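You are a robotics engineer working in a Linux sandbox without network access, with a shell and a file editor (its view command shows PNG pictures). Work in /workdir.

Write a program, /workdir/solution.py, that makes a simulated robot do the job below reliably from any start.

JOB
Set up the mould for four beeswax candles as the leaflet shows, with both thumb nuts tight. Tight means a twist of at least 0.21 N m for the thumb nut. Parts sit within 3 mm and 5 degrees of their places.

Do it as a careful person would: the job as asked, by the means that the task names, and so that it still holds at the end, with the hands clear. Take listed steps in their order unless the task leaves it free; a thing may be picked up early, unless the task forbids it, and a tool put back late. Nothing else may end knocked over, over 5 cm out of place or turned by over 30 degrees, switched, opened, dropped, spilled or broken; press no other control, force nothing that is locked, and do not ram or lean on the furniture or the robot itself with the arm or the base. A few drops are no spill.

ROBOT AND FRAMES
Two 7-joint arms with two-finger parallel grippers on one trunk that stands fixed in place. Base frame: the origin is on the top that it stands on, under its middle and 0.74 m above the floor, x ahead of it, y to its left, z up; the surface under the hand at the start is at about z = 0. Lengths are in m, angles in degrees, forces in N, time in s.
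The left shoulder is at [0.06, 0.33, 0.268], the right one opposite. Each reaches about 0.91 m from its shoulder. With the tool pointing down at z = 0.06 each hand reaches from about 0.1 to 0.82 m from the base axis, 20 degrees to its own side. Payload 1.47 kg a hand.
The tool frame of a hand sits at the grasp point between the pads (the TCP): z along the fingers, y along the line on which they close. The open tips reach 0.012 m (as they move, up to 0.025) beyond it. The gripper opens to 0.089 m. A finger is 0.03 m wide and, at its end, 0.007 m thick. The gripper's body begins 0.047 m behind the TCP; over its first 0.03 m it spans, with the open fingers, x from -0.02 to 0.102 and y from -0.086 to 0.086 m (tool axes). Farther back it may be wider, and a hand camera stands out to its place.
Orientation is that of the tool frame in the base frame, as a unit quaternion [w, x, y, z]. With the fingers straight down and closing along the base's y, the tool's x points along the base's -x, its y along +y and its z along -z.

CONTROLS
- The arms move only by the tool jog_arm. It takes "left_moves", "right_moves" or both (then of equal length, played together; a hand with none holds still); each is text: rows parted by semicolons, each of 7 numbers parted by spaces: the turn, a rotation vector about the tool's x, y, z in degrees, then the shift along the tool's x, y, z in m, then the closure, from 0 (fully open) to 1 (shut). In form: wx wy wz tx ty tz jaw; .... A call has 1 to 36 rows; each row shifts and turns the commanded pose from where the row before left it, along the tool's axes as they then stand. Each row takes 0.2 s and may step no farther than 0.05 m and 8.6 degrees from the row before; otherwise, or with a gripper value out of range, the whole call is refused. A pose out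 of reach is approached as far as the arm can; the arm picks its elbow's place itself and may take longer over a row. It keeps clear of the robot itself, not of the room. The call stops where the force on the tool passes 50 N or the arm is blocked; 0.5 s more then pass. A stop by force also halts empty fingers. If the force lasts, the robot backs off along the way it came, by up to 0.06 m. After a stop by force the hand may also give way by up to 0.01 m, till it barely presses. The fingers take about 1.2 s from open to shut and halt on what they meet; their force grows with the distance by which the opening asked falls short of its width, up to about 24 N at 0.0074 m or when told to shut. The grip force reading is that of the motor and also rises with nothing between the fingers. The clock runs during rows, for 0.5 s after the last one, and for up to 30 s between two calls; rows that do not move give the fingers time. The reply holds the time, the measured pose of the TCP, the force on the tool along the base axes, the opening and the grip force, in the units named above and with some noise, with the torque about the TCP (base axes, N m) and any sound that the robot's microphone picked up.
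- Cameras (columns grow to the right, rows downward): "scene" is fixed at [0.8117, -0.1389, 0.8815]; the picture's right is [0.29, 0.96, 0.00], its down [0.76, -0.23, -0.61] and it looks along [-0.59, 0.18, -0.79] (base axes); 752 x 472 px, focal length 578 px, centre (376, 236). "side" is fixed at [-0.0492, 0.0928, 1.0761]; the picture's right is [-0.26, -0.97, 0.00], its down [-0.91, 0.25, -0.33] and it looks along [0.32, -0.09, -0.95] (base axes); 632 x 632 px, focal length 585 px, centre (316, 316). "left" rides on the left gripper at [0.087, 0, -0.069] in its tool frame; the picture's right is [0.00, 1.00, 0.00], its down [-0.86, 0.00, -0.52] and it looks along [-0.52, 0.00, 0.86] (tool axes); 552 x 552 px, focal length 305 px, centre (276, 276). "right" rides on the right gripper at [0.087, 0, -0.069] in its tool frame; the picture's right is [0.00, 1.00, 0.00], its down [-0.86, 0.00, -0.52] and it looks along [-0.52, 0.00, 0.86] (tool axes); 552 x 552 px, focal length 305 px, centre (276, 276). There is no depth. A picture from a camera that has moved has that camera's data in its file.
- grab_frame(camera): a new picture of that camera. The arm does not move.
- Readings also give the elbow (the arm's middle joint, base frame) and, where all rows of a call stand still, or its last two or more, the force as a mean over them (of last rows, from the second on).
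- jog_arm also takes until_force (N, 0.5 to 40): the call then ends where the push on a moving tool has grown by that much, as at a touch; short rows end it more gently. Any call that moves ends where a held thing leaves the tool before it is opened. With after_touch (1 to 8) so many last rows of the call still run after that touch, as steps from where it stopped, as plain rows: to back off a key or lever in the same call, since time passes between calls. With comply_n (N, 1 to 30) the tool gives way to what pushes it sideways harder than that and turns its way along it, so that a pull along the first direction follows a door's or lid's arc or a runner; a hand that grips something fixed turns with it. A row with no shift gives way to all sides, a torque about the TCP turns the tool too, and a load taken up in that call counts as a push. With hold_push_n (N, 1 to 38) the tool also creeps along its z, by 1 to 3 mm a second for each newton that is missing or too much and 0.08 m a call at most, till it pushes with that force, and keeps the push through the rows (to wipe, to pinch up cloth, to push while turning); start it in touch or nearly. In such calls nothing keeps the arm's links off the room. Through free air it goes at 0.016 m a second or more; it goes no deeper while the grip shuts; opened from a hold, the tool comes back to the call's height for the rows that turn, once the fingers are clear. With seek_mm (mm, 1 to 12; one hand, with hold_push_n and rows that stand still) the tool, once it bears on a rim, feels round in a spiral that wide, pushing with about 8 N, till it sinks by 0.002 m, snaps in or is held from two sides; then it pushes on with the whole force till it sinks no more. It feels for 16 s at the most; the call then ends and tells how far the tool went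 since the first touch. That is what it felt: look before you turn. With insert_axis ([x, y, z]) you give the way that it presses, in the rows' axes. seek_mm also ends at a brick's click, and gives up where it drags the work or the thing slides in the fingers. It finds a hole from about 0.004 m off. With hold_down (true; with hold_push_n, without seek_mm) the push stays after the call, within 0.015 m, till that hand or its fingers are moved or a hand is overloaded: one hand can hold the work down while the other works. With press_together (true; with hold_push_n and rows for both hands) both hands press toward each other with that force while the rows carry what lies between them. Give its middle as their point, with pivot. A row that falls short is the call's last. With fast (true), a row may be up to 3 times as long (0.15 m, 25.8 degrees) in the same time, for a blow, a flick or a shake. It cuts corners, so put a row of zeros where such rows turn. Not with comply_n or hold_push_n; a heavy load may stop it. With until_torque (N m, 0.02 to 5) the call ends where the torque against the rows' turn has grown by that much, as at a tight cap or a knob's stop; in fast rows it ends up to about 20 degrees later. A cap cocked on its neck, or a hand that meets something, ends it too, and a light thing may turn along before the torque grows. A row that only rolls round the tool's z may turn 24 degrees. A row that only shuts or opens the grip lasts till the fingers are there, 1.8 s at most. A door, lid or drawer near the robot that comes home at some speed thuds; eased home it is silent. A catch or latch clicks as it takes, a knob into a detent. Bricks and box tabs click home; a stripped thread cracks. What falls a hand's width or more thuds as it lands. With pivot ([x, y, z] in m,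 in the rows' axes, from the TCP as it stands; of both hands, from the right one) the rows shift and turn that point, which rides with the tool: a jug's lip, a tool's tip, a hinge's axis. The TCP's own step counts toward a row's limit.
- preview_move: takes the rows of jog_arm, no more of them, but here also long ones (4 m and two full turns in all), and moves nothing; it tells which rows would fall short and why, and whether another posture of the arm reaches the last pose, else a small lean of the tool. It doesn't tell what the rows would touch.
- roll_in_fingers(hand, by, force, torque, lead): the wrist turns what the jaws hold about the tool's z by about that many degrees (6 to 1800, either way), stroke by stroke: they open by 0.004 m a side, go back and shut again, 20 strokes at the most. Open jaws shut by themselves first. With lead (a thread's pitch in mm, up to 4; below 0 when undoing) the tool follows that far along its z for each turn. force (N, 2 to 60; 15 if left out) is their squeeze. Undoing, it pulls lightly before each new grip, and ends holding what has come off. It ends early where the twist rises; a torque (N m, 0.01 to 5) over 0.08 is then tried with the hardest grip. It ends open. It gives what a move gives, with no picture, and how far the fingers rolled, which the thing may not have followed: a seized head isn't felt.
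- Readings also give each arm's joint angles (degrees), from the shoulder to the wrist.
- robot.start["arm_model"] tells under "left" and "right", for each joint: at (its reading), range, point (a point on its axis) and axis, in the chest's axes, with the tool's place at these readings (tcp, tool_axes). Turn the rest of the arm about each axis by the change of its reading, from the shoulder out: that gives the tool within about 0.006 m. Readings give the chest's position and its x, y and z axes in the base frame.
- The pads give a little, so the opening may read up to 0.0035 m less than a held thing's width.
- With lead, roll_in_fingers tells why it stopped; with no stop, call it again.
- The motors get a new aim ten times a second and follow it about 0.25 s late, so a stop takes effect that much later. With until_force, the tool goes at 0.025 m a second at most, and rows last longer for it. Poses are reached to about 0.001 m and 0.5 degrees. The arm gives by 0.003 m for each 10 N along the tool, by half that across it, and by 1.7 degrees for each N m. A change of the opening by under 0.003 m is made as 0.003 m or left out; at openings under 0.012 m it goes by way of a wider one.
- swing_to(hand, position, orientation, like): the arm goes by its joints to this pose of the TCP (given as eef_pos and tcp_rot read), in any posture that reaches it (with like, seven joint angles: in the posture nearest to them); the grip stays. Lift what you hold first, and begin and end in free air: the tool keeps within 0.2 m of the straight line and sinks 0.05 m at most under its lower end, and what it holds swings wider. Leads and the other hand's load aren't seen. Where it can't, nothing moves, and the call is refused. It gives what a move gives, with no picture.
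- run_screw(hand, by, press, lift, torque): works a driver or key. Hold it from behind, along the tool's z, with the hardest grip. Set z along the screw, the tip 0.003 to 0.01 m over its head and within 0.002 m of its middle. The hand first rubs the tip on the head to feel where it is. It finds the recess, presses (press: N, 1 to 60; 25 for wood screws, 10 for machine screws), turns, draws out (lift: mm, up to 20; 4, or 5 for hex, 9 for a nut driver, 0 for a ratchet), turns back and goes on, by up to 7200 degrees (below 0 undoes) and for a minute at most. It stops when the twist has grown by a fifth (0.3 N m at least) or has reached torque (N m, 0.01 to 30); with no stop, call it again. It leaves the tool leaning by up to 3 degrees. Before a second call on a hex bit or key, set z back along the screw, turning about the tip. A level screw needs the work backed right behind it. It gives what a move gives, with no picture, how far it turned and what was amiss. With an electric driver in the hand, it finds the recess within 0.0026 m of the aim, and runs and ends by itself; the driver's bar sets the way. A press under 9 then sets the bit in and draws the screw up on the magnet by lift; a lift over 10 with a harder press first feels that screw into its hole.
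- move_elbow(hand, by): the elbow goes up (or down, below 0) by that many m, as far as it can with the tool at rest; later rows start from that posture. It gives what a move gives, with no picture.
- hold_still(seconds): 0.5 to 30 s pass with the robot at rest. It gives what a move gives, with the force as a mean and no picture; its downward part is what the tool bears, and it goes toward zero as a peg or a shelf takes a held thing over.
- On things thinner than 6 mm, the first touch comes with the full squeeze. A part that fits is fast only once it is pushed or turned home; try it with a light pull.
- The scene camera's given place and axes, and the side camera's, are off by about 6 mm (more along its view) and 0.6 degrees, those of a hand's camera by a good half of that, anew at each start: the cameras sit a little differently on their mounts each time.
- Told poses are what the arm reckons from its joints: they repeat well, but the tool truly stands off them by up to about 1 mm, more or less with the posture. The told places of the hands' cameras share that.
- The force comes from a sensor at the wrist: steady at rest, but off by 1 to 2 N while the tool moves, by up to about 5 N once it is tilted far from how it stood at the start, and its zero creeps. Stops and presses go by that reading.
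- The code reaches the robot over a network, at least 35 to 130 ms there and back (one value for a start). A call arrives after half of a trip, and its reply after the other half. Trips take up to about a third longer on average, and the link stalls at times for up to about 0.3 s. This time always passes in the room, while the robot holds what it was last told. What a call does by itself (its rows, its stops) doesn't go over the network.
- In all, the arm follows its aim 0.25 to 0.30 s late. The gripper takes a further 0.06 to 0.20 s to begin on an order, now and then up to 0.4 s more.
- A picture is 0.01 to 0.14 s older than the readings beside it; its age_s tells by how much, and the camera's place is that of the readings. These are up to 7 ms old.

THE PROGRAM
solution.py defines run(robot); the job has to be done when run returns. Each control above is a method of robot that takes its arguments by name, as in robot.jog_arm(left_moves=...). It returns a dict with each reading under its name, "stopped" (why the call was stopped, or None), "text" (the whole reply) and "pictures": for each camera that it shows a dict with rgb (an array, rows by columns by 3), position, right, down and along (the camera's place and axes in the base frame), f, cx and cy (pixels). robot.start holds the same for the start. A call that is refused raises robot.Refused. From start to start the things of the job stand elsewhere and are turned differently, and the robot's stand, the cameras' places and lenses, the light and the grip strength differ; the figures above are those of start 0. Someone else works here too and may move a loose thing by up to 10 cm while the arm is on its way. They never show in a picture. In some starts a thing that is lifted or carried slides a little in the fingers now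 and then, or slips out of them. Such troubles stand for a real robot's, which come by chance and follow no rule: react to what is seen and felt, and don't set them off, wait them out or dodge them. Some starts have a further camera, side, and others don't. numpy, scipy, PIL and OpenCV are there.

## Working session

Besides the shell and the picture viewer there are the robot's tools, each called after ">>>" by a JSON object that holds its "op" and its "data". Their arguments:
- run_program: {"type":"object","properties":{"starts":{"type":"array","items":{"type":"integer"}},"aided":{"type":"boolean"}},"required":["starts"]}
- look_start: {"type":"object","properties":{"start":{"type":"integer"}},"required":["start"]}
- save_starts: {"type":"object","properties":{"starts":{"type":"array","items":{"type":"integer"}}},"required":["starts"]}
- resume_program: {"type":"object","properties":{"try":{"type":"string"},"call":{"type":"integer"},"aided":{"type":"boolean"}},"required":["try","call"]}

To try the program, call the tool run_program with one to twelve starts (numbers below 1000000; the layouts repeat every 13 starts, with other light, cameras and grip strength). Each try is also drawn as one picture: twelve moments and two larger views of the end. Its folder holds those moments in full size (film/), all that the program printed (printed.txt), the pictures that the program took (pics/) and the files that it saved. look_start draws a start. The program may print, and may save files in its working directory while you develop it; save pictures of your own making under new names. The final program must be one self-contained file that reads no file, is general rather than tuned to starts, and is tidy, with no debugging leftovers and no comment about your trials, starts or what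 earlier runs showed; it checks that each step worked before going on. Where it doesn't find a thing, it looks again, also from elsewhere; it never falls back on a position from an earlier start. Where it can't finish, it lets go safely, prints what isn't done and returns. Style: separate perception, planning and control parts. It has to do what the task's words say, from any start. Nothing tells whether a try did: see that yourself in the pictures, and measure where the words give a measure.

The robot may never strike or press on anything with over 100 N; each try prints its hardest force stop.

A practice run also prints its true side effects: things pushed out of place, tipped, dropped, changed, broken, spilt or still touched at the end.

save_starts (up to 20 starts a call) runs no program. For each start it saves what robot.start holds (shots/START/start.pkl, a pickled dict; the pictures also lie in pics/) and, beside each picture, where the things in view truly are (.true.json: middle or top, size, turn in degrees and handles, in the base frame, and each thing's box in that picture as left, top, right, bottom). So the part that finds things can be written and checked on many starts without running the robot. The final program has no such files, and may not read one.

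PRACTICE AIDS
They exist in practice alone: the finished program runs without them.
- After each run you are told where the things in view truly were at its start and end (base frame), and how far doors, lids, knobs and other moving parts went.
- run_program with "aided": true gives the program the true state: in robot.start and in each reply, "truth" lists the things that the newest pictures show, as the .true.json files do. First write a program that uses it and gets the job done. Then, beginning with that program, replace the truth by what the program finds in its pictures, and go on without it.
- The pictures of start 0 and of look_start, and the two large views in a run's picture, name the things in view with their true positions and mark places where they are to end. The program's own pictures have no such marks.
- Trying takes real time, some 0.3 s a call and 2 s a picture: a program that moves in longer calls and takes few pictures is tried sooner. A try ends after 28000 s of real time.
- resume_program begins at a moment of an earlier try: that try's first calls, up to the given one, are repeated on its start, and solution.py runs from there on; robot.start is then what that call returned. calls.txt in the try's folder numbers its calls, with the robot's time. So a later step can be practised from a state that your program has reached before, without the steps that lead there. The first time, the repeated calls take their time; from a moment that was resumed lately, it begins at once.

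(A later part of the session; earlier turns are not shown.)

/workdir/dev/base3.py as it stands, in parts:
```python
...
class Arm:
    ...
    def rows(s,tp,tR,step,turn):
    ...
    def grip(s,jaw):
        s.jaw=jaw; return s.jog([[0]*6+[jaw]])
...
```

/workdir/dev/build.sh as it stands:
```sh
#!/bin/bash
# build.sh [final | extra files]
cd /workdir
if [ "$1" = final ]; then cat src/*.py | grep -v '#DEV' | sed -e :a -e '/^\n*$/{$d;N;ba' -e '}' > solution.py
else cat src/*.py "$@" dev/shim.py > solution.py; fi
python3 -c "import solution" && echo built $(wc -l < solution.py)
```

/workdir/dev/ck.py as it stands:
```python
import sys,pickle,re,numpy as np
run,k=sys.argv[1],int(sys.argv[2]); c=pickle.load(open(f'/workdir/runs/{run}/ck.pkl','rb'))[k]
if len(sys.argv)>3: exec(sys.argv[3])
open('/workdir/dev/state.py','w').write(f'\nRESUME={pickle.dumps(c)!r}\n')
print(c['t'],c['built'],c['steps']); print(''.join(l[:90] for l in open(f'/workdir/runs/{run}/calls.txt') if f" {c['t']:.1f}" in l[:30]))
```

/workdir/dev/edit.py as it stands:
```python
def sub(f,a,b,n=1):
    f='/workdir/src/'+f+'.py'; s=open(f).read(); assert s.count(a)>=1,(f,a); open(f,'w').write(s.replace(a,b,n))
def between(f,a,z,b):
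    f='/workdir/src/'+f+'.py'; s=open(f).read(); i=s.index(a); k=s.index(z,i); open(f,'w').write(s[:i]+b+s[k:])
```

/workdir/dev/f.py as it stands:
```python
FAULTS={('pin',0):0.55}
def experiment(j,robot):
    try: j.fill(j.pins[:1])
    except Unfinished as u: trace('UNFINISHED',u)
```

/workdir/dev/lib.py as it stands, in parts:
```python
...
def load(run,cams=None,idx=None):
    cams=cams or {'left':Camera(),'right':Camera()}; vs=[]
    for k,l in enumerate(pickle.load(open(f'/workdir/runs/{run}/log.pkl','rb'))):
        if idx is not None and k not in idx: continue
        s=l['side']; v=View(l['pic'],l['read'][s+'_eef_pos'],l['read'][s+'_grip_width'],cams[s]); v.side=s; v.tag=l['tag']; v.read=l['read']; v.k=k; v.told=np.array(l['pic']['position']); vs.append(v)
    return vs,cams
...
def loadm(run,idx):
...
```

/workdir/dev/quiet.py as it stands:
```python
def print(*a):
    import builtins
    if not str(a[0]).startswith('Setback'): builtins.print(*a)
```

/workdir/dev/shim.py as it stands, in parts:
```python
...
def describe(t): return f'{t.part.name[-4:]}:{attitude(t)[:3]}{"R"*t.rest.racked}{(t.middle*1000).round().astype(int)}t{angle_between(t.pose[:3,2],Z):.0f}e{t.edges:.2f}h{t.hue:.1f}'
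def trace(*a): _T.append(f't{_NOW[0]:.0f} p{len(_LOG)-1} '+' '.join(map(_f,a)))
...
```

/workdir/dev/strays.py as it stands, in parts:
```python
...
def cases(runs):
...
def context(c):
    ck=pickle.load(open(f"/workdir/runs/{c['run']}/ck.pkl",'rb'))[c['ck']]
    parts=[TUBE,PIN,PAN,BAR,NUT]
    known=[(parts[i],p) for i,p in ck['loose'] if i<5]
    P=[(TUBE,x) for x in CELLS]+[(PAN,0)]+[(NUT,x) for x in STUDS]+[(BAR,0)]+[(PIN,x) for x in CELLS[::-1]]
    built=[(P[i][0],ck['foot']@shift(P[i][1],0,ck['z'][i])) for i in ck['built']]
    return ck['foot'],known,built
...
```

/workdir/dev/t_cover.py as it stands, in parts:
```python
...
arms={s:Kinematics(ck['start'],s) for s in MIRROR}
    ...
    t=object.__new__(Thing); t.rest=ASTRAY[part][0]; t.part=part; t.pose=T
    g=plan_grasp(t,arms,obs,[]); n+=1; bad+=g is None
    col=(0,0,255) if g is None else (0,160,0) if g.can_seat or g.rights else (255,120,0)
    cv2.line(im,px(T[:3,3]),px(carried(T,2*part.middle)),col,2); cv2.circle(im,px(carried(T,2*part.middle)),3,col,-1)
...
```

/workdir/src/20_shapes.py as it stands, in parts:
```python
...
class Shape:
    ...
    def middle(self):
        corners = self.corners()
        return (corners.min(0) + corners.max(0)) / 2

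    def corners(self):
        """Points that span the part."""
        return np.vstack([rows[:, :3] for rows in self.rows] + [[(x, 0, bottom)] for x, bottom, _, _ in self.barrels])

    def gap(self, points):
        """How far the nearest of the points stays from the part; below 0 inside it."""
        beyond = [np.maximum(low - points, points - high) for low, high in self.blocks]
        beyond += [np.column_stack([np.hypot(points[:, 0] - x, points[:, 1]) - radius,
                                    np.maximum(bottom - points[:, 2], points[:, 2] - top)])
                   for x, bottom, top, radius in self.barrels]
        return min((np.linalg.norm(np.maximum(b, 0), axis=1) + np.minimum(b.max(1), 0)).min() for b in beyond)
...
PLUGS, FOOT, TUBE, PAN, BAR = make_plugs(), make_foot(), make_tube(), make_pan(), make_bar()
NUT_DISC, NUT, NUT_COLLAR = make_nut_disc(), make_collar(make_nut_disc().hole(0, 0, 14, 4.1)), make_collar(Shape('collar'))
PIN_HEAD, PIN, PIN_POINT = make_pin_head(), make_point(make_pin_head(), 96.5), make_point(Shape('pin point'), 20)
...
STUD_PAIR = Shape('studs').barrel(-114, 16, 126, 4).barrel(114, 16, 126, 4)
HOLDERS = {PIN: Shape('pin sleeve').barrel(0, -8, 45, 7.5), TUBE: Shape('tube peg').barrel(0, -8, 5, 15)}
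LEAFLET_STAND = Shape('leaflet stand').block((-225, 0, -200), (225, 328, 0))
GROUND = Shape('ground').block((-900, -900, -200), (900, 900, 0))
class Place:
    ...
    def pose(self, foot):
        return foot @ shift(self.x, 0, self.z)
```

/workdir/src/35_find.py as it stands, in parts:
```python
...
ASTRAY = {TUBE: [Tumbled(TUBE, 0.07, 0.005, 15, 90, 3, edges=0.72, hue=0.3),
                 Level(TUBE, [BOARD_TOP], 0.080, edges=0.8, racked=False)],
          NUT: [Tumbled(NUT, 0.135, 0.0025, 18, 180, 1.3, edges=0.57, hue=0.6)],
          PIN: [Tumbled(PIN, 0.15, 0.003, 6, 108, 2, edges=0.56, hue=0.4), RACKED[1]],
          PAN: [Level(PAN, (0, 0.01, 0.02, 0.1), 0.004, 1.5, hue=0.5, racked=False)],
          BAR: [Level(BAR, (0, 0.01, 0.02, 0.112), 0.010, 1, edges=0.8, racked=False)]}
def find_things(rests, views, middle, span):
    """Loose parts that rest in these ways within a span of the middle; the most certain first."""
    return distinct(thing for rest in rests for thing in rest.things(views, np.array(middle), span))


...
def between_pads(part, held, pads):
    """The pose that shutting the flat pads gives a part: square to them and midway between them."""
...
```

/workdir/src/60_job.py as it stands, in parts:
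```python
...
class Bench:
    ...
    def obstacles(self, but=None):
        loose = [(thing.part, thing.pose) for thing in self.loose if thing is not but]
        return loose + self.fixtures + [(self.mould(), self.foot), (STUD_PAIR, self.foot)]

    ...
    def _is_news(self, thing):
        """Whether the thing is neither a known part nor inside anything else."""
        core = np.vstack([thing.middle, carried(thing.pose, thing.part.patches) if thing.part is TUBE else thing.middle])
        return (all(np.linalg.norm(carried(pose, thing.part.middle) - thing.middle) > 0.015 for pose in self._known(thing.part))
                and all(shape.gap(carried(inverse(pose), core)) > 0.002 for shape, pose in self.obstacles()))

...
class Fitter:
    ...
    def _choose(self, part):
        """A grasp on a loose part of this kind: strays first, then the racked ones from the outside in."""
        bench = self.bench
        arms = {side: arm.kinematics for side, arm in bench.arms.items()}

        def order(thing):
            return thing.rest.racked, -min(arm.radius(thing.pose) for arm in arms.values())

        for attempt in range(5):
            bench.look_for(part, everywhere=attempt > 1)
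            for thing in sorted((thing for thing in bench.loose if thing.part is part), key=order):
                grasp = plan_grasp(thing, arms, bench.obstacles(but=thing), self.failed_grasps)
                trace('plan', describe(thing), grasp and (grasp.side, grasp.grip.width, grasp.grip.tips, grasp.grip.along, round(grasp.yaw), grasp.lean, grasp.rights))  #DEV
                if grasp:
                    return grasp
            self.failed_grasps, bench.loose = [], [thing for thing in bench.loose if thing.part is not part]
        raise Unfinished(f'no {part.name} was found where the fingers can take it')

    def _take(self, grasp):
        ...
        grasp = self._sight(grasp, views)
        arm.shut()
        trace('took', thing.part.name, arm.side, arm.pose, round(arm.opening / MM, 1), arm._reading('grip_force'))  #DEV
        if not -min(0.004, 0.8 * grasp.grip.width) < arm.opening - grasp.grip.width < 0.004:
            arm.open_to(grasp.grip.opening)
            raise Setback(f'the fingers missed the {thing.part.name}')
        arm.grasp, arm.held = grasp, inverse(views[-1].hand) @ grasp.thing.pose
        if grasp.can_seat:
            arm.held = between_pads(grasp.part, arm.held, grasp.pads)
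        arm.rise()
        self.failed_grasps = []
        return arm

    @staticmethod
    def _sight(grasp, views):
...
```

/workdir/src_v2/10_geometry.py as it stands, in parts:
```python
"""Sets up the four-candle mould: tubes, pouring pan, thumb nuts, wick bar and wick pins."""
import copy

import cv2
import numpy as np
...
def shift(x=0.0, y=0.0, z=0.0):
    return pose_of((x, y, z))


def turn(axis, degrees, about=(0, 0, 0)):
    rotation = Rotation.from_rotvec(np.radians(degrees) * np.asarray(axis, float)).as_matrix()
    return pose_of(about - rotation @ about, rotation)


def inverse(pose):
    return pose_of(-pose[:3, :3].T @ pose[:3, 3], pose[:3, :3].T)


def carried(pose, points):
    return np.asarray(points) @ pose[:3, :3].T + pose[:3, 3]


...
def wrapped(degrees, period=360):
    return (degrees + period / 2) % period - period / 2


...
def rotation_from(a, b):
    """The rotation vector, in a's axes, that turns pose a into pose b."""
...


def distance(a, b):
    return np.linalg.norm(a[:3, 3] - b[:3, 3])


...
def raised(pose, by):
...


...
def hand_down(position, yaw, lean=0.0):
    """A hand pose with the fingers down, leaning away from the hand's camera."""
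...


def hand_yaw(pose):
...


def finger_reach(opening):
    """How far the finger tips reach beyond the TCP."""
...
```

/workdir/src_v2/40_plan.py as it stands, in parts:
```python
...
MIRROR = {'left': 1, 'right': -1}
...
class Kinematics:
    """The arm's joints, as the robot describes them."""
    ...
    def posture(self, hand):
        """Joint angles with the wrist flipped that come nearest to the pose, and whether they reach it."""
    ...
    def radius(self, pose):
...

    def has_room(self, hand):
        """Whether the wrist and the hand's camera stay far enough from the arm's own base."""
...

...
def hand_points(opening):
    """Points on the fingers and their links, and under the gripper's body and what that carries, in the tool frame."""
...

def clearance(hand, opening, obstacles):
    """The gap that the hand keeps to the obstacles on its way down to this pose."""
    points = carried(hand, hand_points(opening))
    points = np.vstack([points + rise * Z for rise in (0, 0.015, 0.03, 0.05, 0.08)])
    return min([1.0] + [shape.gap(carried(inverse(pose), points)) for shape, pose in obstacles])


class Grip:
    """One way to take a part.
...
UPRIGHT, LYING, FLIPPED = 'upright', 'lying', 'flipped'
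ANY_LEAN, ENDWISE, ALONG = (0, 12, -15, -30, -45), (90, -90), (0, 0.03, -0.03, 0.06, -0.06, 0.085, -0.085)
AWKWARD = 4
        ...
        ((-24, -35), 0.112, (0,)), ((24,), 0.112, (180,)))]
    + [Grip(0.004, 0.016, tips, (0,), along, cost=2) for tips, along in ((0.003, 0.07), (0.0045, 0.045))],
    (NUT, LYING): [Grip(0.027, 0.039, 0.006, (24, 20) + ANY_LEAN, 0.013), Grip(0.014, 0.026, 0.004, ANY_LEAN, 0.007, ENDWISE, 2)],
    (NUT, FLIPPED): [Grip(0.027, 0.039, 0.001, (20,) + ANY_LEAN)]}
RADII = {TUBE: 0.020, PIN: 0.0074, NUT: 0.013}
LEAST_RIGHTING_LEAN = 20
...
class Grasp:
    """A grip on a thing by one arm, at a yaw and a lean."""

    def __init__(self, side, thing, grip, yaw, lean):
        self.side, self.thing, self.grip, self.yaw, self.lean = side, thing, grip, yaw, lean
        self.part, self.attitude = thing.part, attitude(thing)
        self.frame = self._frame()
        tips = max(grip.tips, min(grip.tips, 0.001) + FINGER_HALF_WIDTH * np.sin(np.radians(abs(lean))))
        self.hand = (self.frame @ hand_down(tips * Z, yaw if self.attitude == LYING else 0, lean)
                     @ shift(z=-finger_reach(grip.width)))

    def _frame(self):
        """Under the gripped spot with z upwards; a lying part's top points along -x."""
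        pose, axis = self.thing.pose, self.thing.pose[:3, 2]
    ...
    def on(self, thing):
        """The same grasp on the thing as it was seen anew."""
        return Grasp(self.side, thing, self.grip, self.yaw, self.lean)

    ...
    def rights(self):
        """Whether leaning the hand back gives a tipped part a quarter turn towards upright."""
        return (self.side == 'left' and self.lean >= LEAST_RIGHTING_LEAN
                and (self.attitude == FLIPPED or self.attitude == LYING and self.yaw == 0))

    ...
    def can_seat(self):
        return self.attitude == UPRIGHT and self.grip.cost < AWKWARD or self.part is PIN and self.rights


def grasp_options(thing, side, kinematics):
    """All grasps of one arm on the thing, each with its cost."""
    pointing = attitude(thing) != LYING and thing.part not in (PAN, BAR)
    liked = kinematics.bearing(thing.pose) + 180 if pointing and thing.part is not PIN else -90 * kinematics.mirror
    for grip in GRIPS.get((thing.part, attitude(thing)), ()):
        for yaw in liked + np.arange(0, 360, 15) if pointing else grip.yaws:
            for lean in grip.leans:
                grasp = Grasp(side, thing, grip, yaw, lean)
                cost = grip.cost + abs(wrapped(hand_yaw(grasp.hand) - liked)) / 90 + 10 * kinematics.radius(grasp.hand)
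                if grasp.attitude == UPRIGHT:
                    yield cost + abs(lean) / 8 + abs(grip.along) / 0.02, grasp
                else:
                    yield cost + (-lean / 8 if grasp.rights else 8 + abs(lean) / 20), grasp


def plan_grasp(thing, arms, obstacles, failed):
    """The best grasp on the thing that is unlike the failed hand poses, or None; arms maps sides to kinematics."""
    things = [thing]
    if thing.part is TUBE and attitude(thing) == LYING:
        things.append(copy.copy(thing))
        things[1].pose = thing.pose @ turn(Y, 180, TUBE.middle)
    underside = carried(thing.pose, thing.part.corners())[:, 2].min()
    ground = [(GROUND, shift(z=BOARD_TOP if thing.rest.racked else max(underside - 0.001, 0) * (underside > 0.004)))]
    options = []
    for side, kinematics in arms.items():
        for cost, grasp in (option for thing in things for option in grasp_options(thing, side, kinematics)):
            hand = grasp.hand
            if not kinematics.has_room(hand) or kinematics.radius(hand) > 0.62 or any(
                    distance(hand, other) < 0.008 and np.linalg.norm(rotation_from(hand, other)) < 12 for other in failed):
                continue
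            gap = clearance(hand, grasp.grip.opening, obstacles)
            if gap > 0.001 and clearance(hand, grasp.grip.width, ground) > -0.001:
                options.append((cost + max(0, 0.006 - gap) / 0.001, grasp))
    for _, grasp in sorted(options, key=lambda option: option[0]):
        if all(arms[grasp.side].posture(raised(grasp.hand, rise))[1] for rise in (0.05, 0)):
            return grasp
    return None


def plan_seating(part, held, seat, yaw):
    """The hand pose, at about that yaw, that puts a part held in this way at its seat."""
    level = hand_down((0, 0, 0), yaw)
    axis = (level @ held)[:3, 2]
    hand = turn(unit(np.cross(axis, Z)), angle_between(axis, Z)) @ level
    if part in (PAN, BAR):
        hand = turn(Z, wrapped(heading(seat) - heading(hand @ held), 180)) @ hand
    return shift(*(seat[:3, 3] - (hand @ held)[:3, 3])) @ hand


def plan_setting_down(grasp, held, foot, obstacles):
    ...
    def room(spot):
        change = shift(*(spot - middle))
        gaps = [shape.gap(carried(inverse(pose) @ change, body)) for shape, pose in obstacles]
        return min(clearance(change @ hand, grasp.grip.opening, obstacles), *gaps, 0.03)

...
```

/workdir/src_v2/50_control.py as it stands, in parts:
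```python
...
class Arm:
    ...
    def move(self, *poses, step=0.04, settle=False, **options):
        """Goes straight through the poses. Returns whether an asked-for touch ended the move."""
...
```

View /workdir/v/a.png

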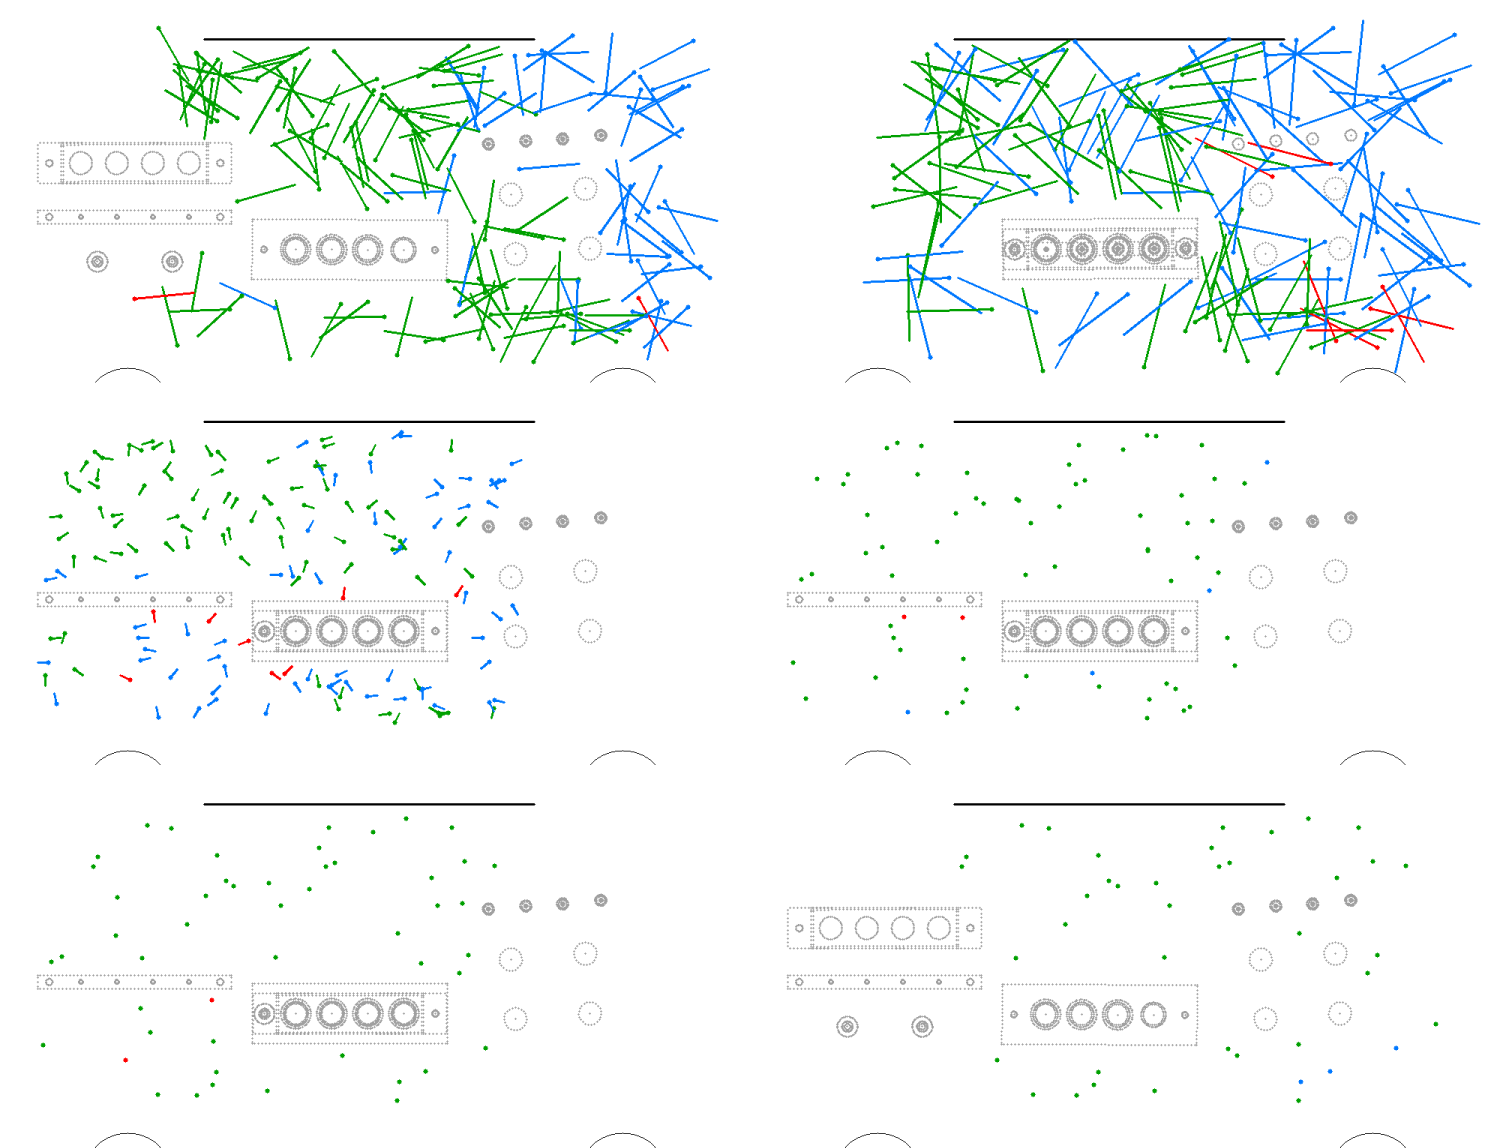

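```bash
cd /workdir && python3 - <<'E'
s=open('dev/t_cover.py').read()
s=s.replace("    g=plan_grasp(t,arms,obs,[]); n+=1; bad+=g is None\n","""    n+=1
    if len(sys.argv)>3 and n not in eval(sys.argv[3]): continue
    g=plan_grasp(t,arms,obs,[]); bad+=g is None
    if g is None or len(sys.argv)>3:
        why={}
        for side,k in arms.items():
            for c,gr in grasp_options(t,side,k):
                h=gr.hand; r='far' if k.radius(h)>0.62 else 'room' if not k.has_room(h) else 'gap' if clearance(h,gr.grip.opening,obs)<=0.001 else 'ground' if clearance(h,gr.grip.width,[(GROUND,shift(z=0.007*board))])<=-0.001 else 'ik'
                why[side[0]+r]=why.get(side[0]+r,0)+1
        print(n,(t.middle*1000).round(),T[:2,2].round(2),why,g and (g.side,g.grip.width,g.grip.along,round(g.yaw),g.lean))
""")
open('dev/t_cover.py','w').write(s)
E
(python3 dev/t_cover.py pinL 150; python3 dev/t_cover.py nutL 150) > /tmp/a.txt & (python3 dev/t_cover.py nutU 50); wait; cat /tmp/a.txt
```

```text
14 [156. 333.   7.] [0. 0.] {'lroom': 192, 'rfar': 192} None
48 [237. 217.  15.] [0. 0.] {'lgap': 138, 'lroom': 54, 'rgap': 192} None
nutU 2 50 185s
48 [ 148. -260.    6.] [-0.92 -0.38] {'lik': 17, 'rroom': 17} None
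52 [ 113. -286.    6.] [-0.45 -0.89] {'lfar': 15, 'lik': 2, 'rroom': 17} None
78 [ 125. -382.    6.] [0.24 0.97] {'lfar': 17, 'rroom': 17} None
81 [ 118. -371.    6.] [0.87 0.48] {'lfar': 17, 'rroom': 17} None
90 [ 340. -146.   14.] [-0.45 -0.89] {'lgap': 17, 'rgap': 17} None
97 [ 346. -219.   14.] [-0.24 -0.97] {'lfar': 15, 'lgap': 2, 'rgap': 17} None
120 [ 110. -299.    6.] [-0. -1.] {'lfar': 15, 'lik': 2, 'rroom': 17} None
pinL 7 150 49s
6 [ 272. -113.   13.] [-0.82  0.57] {'lgap': 23, 'lik': 1, 'rgap': 23, 'rroom': 1} None
14 [156. 333.  13.] [-0.41 -0.91] {'lroom': 24, 'rfar': 24} None
48 [237. 217.  21.] [-0.73  0.68] {'lroom': 9, 'lgap': 15, 'rgap': 24} None
54 [238. 295.  21.] [0.99 0.17] {'lgap': 12, 'lroom': 12, 'rfar': 24} None
55 [270.  42.  13.] [-0.99  0.14] {'lgap': 24, 'rgap': 24} None
63 [159. 132.  13.] [0.62 0.79] {'lgap': 18, 'lroom': 6, 'rgap': 23, 'rik': 1} None
96 [203. 175.  13.] [ 0.34 -0.94] {'lgap': 16, 'lroom': 8, 'rgap': 24} None
102 [166. 115.  13.] [-0.71  0.7 ] {'lroom': 6, 'lgap': 18, 'rgap': 24} None
nutL 8 150 73s
```

```bash
cd /workdir && cat > /tmp/e.py <<'E'
exec(open('/workdir/dev/edit.py').read())
sub('40_plan','''    """A grip on a thing by one arm, at a yaw and a lean."""

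    def __init__(self, side, thing, grip, yaw, lean):
        self.side, self.thing, self.grip, self.yaw, self.lean = side, thing, grip, yaw, lean
''','''    """A grip on a thing by one arm, at a yaw and a lean, with the thing that far off the pads' middle."""

    def __init__(self, side, thing, grip, yaw, lean, offset):
        self.side, self.thing, self.grip, self.yaw, self.lean, self.offset = side, thing, grip, yaw, lean, offset
''')
sub('40_plan','''        self.hand = (self.frame @ hand_down(tips * Z, yaw if self.attitude == LYING else 0, lean)
                     @ shift(z=-finger_reach(grip.width)))
''','''        self.hand = (self.frame @ turn(Z, yaw * (self.attitude == LYING)) @ hand_down((offset, 0, tips), 0, lean)
                     @ shift(z=-finger_reach(grip.width)))
''')
sub('40_plan',"thing, self.grip, self.yaw, self.lean)","thing, self.grip, self.yaw, self.lean, self.offset)")
sub('40_plan',"""        return (self.side == 'left' and self.lean >= LEAST_RIGHTING_LEAN
""","""        return (self.side == 'left' and self.lean >= LEAST_RIGHTING_LEAN and not self.offset
""")
sub('40_plan',"""        return self.attitude == UPRIGHT and self.grip.cost < AWKWARD or self.part is PIN and self.rights""",
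"""        handy = self.attitude == UPRIGHT and self.grip.cost < AWKWARD and not self.offset
        return handy or self.part is PIN and self.rights""")
sub('40_plan',"""        for yaw in liked + np.arange(0, 360, 15) if pointing else grip.yaws:
            for lean in grip.leans:
                grasp = Grasp(side, thing, grip, yaw, lean)
                cost = grip.cost + abs(wrapped(hand_yaw(grasp.hand) - liked)) / 90 + 10 * kinematics.radius(grasp.hand)
                if grasp.attitude == UPRIGHT:
                    yield cost + abs(lean) / 8 + abs(grip.along) / 0.02, grasp
                else:
                    yield cost + (-lean / 8 if grasp.rights else 8 + abs(lean) / 20), grasp
""","""        offsets = (0, 0.009, -0.009) if thing.part in RADII and not thing.rest.racked else (0,)
        for yaw, lean, offset in product(liked + np.arange(0, 360, 15) if pointing else grip.yaws, grip.leans, offsets):
            grasp = Grasp(side, thing, grip, yaw, lean, offset)
            cost = (grip.cost + 2 * AWKWARD * bool(offset) + abs(wrapped(hand_yaw(grasp.hand) - liked)) / 90
                    + 10 * kinematics.radius(grasp.hand))
            if grasp.attitude == UPRIGHT:
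                yield cost + abs(lean) / 8 + abs(grip.along) / 0.02, grasp
            else:
                yield cost + (-lean / 8 if grasp.rights else 8 + abs(lean) / 20), grasp
""")
sub('10_geometry',"import copy\n","import copy\nfrom itertools import product\n")
between('40_plan','    options = []\n    for side, kinematics in arms.items():','def plan_seating','''    options = [option for side in arms for thing in things for option in grasp_options(thing, side, arms[side])]
    best, least = None, np.inf
    for cost, grasp in sorted(options, key=lambda option: option[0]):
        hand, kinematics = grasp.hand, arms[grasp.side]
        if cost >= least or not kinematics.has_room(hand) or kinematics.radius(hand) > 0.62 or any(
                distance(hand, other) < 0.008 and np.linalg.norm(rotation_from(hand, other)) < 12 for other in failed):
            continue
        gap = clearance(hand, grasp.grip.opening, obstacles)
        cost += max(0, 0.006 - gap) / 0.001
        if (gap > 0.001 and cost < least and clearance(hand, grasp.grip.width, ground) > -0.001
                and all(kinematics.posture(raised(hand, rise))[1] for rise in (0.05, 0))):
            best, least = grasp, cost
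    return best


def plan_way_out(hand, body, obstacles):
    """Hand poses that take a part from under whatever hangs over it; body is the part's points in the base frame."""
    def merit(aside):
        way = np.vstack([np.linspace(0.006 * Z, 0.006 * Z + aside, 6), np.linspace(aside + 0.012 * Z, aside + 0.1 * Z, 15)])
        gap = nearest((body + way[:, None]).reshape(-1, 3), obstacles)
        if aside.any():
            gap = min(gap, *(clearance(shift(*part * aside) @ raised(hand, 0.006), 0.04, obstacles) for part in (0.5, 1)))
        return min(gap, 0.0005) - 0.02 * np.linalg.norm(aside)

    asides = [0 * X] + [carried(turn(Z, yaw), far * X) for far in (0.015, 0.03, 0.045) for yaw in range(0, 360, 30)]
    return raised(hand, 0.006), shift(*max(asides, key=merit)) @ raised(hand, 0.006)


''')
sub('40_plan','''def clearance(hand, opening, obstacles):
    """The gap that the hand keeps to the obstacles on its way down to this pose."""
    points = carried(hand, hand_points(opening))
    points = np.vstack([points + rise * Z for rise in (0, 0.015, 0.03, 0.05, 0.08)])
    return min([1.0] + [shape.gap(carried(inverse(pose), points)) for shape, pose in obstacles])
''','''def nearest(points, obstacles):
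    """The gap between the points and the obstacles, which are shapes with their poses."""
    return min(shape.gap(carried(inverse(pose), points)) for shape, pose in obstacles)


def clearance(hand, opening, obstacles):
    """The gap that the hand keeps to the obstacles on its way down to this pose."""
    points = carried(hand, hand_points(opening))
    return nearest(np.vstack([points + rise * Z for rise in (0, 0.015, 0.03, 0.05, 0.08)]), obstacles)
''')
sub('40_plan','''        gaps = [shape.gap(carried(inverse(pose) @ change, body)) for shape, pose in obstacles]
        return min(clearance(change @ hand, grasp.grip.opening, obstacles), *gaps, 0.03)''','''        return min(clearance(change @ hand, grasp.grip.opening, obstacles), nearest(carried(change, body), obstacles), 0.03)''')
sub('60_job',"""                and all(shape.gap(carried(inverse(pose), core)) > 0.002 for shape, pose in self.obstacles()))""","""                and nearest(core, self.obstacles()) > 0.002)""")
sub('20_shapes','''        """Points that span the part."""
        return np.vstack([rows[:, :3] for rows in self.rows] + [[(x, 0, bottom)] for x, bottom, _, _ in self.barrels])
''','''        """Points that span the part."""
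        return np.vstack([rows[:, :3] for rows in self.rows])

    def skin(self):
        """Points on the part's edges and round its barrels."""
        rings = [(x + radius * np.cos(angle), radius * np.sin(angle), z) for x, bottom, top, radius in self.barrels
                 for z in np.arange(bottom, top, 0.005) for angle in np.arange(0, 2 * np.pi, 0.005 / radius)]
        return np.vstack([self.corners(), np.reshape(rings, (-1, 3))])
''')
sub('40_plan',"""    + [Grip(0.004, 0.016, tips, (0,), along, cost=2) for tips, along in ((0.003, 0.07), (0.0045, 0.045))],
    (NUT, LYING): [Grip(0.027, 0.039, 0.006, (24, 20) + ANY_LEAN, 0.013), Grip(0.014, 0.026, 0.004, ANY_LEAN, 0.007, ENDWISE, 2)],
    (NUT, FLIPPED): [Grip(0.027, 0.039, 0.001, (20,) + ANY_LEAN)]}""","""    + [Grip(0.004, 0.016, tips, (0,), along, cost=2) for tips, along in ((0.003, 0.07), (0.0045, 0.045))],
    (NUT, LYING): [Grip(0.027, 0.039, 0.006, (24, 20) + ANY_LEAN, 0.013), Grip(0.027, 0.034, 0.009, ANY_LEAN, 0.009, cost=3)]
    + [Grip(0.014, 0.024, tips, ANY_LEAN, 0.007, ENDWISE, cost) for tips, cost in ((0.004, 2), (0.016, 3))],
    (NUT, FLIPPED): [Grip(0.027, 0.039, 0.001, (20,) + ANY_LEAN), Grip(0.014, 0.024, 0.0105, (0,), cost=3)]}""")
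sub('60_job',"""            arm.held = between_pads(grasp.part, arm.held, grasp.pads)
""","""            arm.held = between_pads(grasp.part, arm.held, grasp.pads)
        if not thing.rest.racked:
            way = plan_way_out(arm.aim, carried(grasp.thing.pose, grasp.part.skin()), bench.obstacles())
            trace('way out', way[1][:3, 3] - arm.aim[:3, 3])  #DEV
            arm.move(*way, step=0.01)
""")
sub('60_job',"round(grasp.yaw), grasp.lean, grasp.rights))","round(grasp.yaw), grasp.lean, grasp.offset, grasp.rights))")
E
python3 /tmp/e.py; dev/build.sh; (python3 dev/t_cover.py pinL 150; python3 dev/t_cover.py nutL 150; python3 dev/t_cover.py tubeL 150) > /tmp/a.txt & (python3 dev/t_cover.py nutU 50;python3 dev/t_cover.py nutF 70); wait; cat /tmp/a.txt
cat > dev/t1.py <<'E'
exec(open('/workdir/dev/strays.py').read())
import time
c=cases(['040_start28'])[0]; ck=pickle.load(open('/workdir/runs/040_start28/ck.pkl','rb'))[2]; foot,known,built=context(c)
vs=loadm(c['run'],range(c['k']-2,c['k']+1)); t=find_things(ASTRAY[TUBE],vs,(0.34,-0.18),(0.03,0.03))[0]; print(describe(t))
FIX=[LEAFLET_STAND,HOLDERS[PIN],HOLDERS[TUBE]]
obs=known+built+[(FIX[s],p) for s,p in ck['fixtures']]+[(FOOT,foot),(STUD_PAIR,foot)]
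arms={s:Kinematics(ck['start'],s) for s in MIRROR}; t0=time.time()
g=plan_grasp(t,arms,obs,[]); print(g and (g.side,g.grip.width,g.grip.along,g.grip.tips,g.yaw,g.lean,g.offset,g.hand[:3,2:]),time.time()-t0)
print(plan_way_out(g.hand,carried(t.pose,TUBE.skin()),obs)[1][:3,3]-g.hand[:3,3],time.time()-t0, nearest(t.middle[None],obs),nearest(carried(t.pose,TUBE.skin()),obs))
E
python3 dev/t1.py
```

```text
built 1911
tube:lyi[ 341 -180   48]t49e0.91h0.8
('left', 0.04, 0.015, 0.006, 0, 25, 0, array([[ 0.282,  0.324],
       [-0.004, -0.18 ],
       [-0.959,  0.045]])) 0.2805056571960449
[-0.03   0.     0.006] 2.3944780826568604 0.02148802161170715 -0.0008101895551539699Traceback (most recent call last):
Traceback (most recent call last):
  File "/workdir/dev/t_cover.py", line 20, in <module>
    for q in carried(p,surf(s)): cv2.circle(im,px(q),1,(160,160,160),-1)
                       ~~~~^^^
  File "/workdir/dev/t_cover.py", line 12, in surf
    pts=[sh.corners()]
         ~~~~~~~~~~^^
  File "/workdir/src/20_shapes.py", line 94, in corners
    return np.vstack([rows[:, :3] for rows in self.rows])
           ~~~~~~~~~^^^^^^^^^^^^^^^^^^^^^^^^^^^^^^^^^^^^^
ValueError: need at least one array to concatenate
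  File "/workdir/dev/t_cover.py", line 20, in <module>
    for q in carried(p,surf(s)): cv2.circle(im,px(q),1,(160,160,160),-1)
                       ~~~~^^^
  File "/workdir/dev/t_cover.py", line 12, in surf
    pts=[sh.corners()]
         ~~~~~~~~~~^^
  File "/workdir/src/20_shapes.py", line 94, in corners
    return np.vstack([rows[:, :3] for rows in self.rows])
           ~~~~~~~~~^^^^^^^^^^^^^^^^^^^^^^^^^^^^^^^^^^^^^
    return _nx.concatenate(arrs, 0, dtype=dtype, casting=casting)
           ~~~~~~~~~~~~~~~^^^^^^^^^^^^^^^^^^^^^^^^^^^^^^^^^^^^^^^
ValueError: need at least one array to concatenate
Traceback (most recent call last):
  File "/workdir/dev/t_cover.py", line 20, in <module>
    for q in carried(p,surf(s)): cv2.circle(im,px(q),1,(160,160,160),-1)
                       ~~~~^^^
  File "/workdir/dev/t_cover.py", line 12, in surf
    pts=[sh.corners()]
         ~~~~~~~~~~^^
  File "/workdir/src/20_shapes.py", line 94, in corners
    return np.vstack([rows[:, :3] for rows in self.rows])
           ~~~~~~~~~^^^^^^^^^^^^^^^^^^^^^^^^^^^^^^^^^^^^^
ValueError: need at least one array to concatenate
Traceback (most recent call last):
  File "/workdir/dev/t_cover.py", line 20, in <module>
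    for q in carried(p,surf(s)): cv2.circle(im,px(q),1,(160,160,160),-1)
                       ~~~~^^^
  File "/workdir/dev/t_cover.py", line 12, in surf
    pts=[sh.corners()]
         ~~~~~~~~~~^^
  File "/workdir/src/20_shapes.py", line 94, in corners
    return np.vstack([rows[:, :3] for rows in self.rows])
           ~~~~~~~~~^^^^^^^^^^^^^^^^^^^^^^^^^^^^^^^^^^^^^
ValueError: need at least one array to concatenate
Traceback (most recent call last):
  File "/workdir/dev/t_cover.py", line 20, in <module>
    for q in carried(p,surf(s)): cv2.circle(im,px(q),1,(160,160,160),-1)
                       ~~~~^^^
  File "/workdir/dev/t_cover.py", line 12, in surf
    pts=[sh.corners()]
         ~~~~~~~~~~^^
  File "/workdir/src/20_shapes.py", line 94, in corners
    return np.vstack([rows[:, :3] for rows in self.rows])
           ~~~~~~~~~^^^^^^^^^^^^^^^^^^^^^^^^^^^^^^^^^^^^^
ValueError: need at least one array to concatenate
```

```bash
cd /workdir && sed -i 's/pts=\[sh.corners()\]/pts=[sh.corners()] if sh.rows else []/' dev/t_cover.py; (python3 dev/t_cover.py pinL 150; python3 dev/t_cover.py nutL 150; python3 dev/t_cover.py tubeL 150) > /tmp/a.txt 2>&1 & (python3 dev/t_cover.py nutU 50;python3 dev/t_cover.py nutF 70) 2>&1 | tail; wait; tail -20 /tmp/a.txt; python3 dev/ck.py 040_start28 2; echo "STOP_AFTER=2" > dev/f.py; dev/build.sh dev/state.py dev/f.py
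```

```text
14 [156. 333.   7.] [0. 0.] {'lroom': 576, 'rfar': 576} None
nutU 1 50 38s
nutF 0 70 32s
52 [ 113. -286.    6.] [-0.45 -0.89] {'lfar': 43, 'lik': 8, 'rroom': 51} None
78 [ 125. -382.    6.] [0.24 0.97] {'lfar': 51, 'rroom': 51} None
81 [ 118. -371.    6.] [0.87 0.48] {'lfar': 51, 'rroom': 51} None
120 [ 110. -299.    6.] [-0. -1.] {'lfar': 47, 'lik': 4, 'rroom': 51} None
pinL 4 150 13s
14 [156. 333.  13.] [-0.41 -0.91] {'lroom': 132, 'rfar': 132} None
48 [237. 217.  21.] [-0.73  0.68] {'lroom': 50, 'lgap': 82, 'rgap': 130, 'rik': 2} None
54 [238. 295.  21.] [0.99 0.17] {'lgap': 65, 'lroom': 67, 'rfar': 132} None
96 [203. 175.  13.] [ 0.34 -0.94] {'lgap': 87, 'lroom': 45, 'rgap': 130, 'rik': 2} None
nutL 4 150 34s
140 [156. 281.  20.] [-0.1  1. ] {'lroom': 219, 'lgap': 9, 'rfar': 112, 'rgap': 94, 'rik': 22} None
tubeL 1 150 40s
145.1 [0] 7
81 145.1 s swing_to

built 1914
```

>>> {"op": "resume_program", "data": {"try": "040_start28", "call": 81}}

```text
start 28: the program ran to its end; ended at 338 s after 109 calls; force stops 0; side effects: none; picture: runs/041_start28/film.png
truly, at the start (base frame, m): mould foot middle [0.224, 0.02, 0.063], turned -93.0 degrees; mould tube middle [0.208, -0.18, 0.048], turned -90.0 degrees; wick pin middle [0.358, -0.156, 0.065], turned -90.0 degrees; mould tube middle [0.208, -0.28, 0.048], turned -90.0 degrees; wick pin middle [0.358, -0.206, 0.065], turned -90.0 degrees; mould tube middle [0.288, -0.18, 0.048], turned -90.0 degrees; wick pin middle [0.357, -0.255, 0.065], turned -90.0 degrees; mould tube middle [0.288, -0.28, 0.048], turned -90.0 degrees; wick pin middle [0.357, -0.306, 0.065], turned -90.0 degrees; pouring pan middle [0.349, 0.337, 0.025], turned -85.0 degrees; wick bar middle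 [0.277, 0.33, 0.021], turned -85.0 degrees; thumb nut middle [0.213, 0.375, 0.015], turned -85.0 degrees; thumb nut middle [0.222, 0.275, 0.015], turned -85.0 degrees; mould leaflet middle [0.568, 0.127, 0.133], turned -80.0 degrees; mould tube board middle [0.273, -0.23, 0.027], turned -90.0 degrees; mould pan board middle [0.289, 0.332, 0.008], turned -85.0 degrees
truly, at the end (base frame, m): mould foot middle [0.224, 0.02, 0.063], turned -93.0 degrees; mould tube middle [0.223, -0.005, 0.056], turned 132.0 degrees; wick pin middle [0.357, -0.154, 0.065], turned -90.0 degrees; mould tube middle [0.221, -0.053, 0.056], turned 160.0 degrees; wick pin middle [0.358, -0.206, 0.065], turned -90.0 degrees; mould tube middle [0.228, 0.092, 0.056], turned 144.0 degrees; wick pin middle [0.357, -0.255, 0.065], turned -90.0 degrees; mould tube middle [0.226, 0.043, 0.056], turned -63.0 degrees; wick pin middle [0.357, -0.306, 0.065], turned -90.0 degrees; pouring pan middle [0.349, 0.337, 0.025], turned -85.0 degrees; wick bar middle [0.277, 0.33, 0.021], turned -85.0 degrees; thumb nut middle [0.213, 0.375, 0.015], turned -85.0 degrees; thumb nut middle [0.222, 0.275, 0.015], turned -85.0 degrees; yellow t-shirt middle [0.287, -0.485, 0.033], its own corners (two of the hem, then the upper outer ends) [[0.29, -0.551, 0.002], [0.292, -0.495, 0.001], [0.385, -0.457, 0.001], [0.209, -0.543, 0.006]], the middle of its top edge [0.293, -0.403, 0.002], 20% lying open; mould pan board middle [0.289, 0.332, 0.008], turned -85.0 degrees; mould tube board middle [0.273, -0.23, 0.027], turned -90.0 degrees
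The mould is set up.
end t 338.2
```

```bash
cd /workdir && grep -E "search|closer|plan|way out|took|set down|SETBACK|STOP" runs/041_start28/trace.txt | cut -c1-170; cat dev/ev.py
```

```text
t156 p2 search tube [ 0.31 -0.15] tube:lyi[ 341 -180   49]t49e0.88h0.8 tube:lyi[311 -86  28]t80e0.55h1.0
t183 p5 closer tube [ 0.34 -0.18  0.05] tube:lyi[ 341 -180   49]t48e0.93h0.8 tube:lyi[ 344 -169   28]t83e0.41h0.7
t183 p5 plan tube:lyi[ 341 -180   49]t48e0.93h0.8 [left 0.04 0.006 0.015 0 25 0 True]
t205 p7 took tube left <323.0 -179.7 45.6|178.1 -1.3 25.7> 38.4 26.9
t205 p7 way out [-0.03  0.    0.01]
t225 p7 set down True <-0.1 0.1 0.1|-0.0 0.1 -0.1> <360.4 22.2 24.8|84.7 -88.8 54.0>
t241 p10 closer tube [0.36 0.01 0.04] tube:upr[360  13  41]t0e1.13h0.6 tube:lyi[328 -46  34]t54e0.46h0.8
t241 p10 plan tube:upr[360  13  41]t0e1.13h0.6 [left 0.04 0.046 0 133 0 0 False]
t258 p12 took tube left <359.1 13.6 70.0|-165.2 71.3 -0.0> 40 27.0
t258 p12 way out [0.   0.   0.01]
t276 p15 plan tube:uprR[ 208 -180   48]t0e1.00h1.0 [right 0.04 0.046 0 225 0 0 False]
t290 p17 took tube right <208.4 -180.2 78.0|-166.0 -69.3 -0.0> 38.4 28.4
t305 p20 plan tube:uprR[ 209 -280   48]t0e1.00h1.0 [right 0.04 0.058 0 199 0 0 False]
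t318 p22 took tube right <208.3 -280.1 90.2|177.7 28.8 0.0> 39.2 28.1
import sys,re
for run in sys.argv[1:]:
    out=[]; last=None
    for l in open(f'/workdir/runs/{run}/trace.txt'):
        t=l.split()[0] if l.split() else ''
        s=None
        if 'INJECTED' in l: s='INJ '+l.split('INJECTED')[1].split('<')[0].strip().split()[-1]
        elif 'SETBACK' in l and 'injected' not in l: s='!'+l.split('SETBACK the')[-1].strip()[:44]
        elif ' plan ' in l and 'R[' not in l:
            m=re.search(r'plan +(\w+:\w+)\[(.*?)\]t(\d+).*?h[\d.]+ (.*)',l); g=m[4].strip('[]').split()
            s=f"{m[1]}[{' '.join(m[2].split())}]t{m[3]}>"+('None' if g[0]=='None' else f'{g[0][0]},{g[1]},y{g[4]},l{g[5]}'+'*'*(g[6]=='True'))
        elif 'GAVE UP' in l or 'CRASH' in l: s=l.split(' ',2)[2].strip()[:60]
        elif 'NO VIEW' in l: s='noview'
        if s:
            if s==last: out[-1]+='+'
            else: out.append(f'{t}:{s}')
            last=s
    print('==',run,len(out)); print(' | '.join(out[:int(__import__('os').environ.get('N',40))]))
```

```bash
cd /workdir && sed -i "s/g\[6\]=='True'/g[-1]=='True'/" dev/ev.py && dev/build.sh dev/quiet.py
```

```text
built 1914
```

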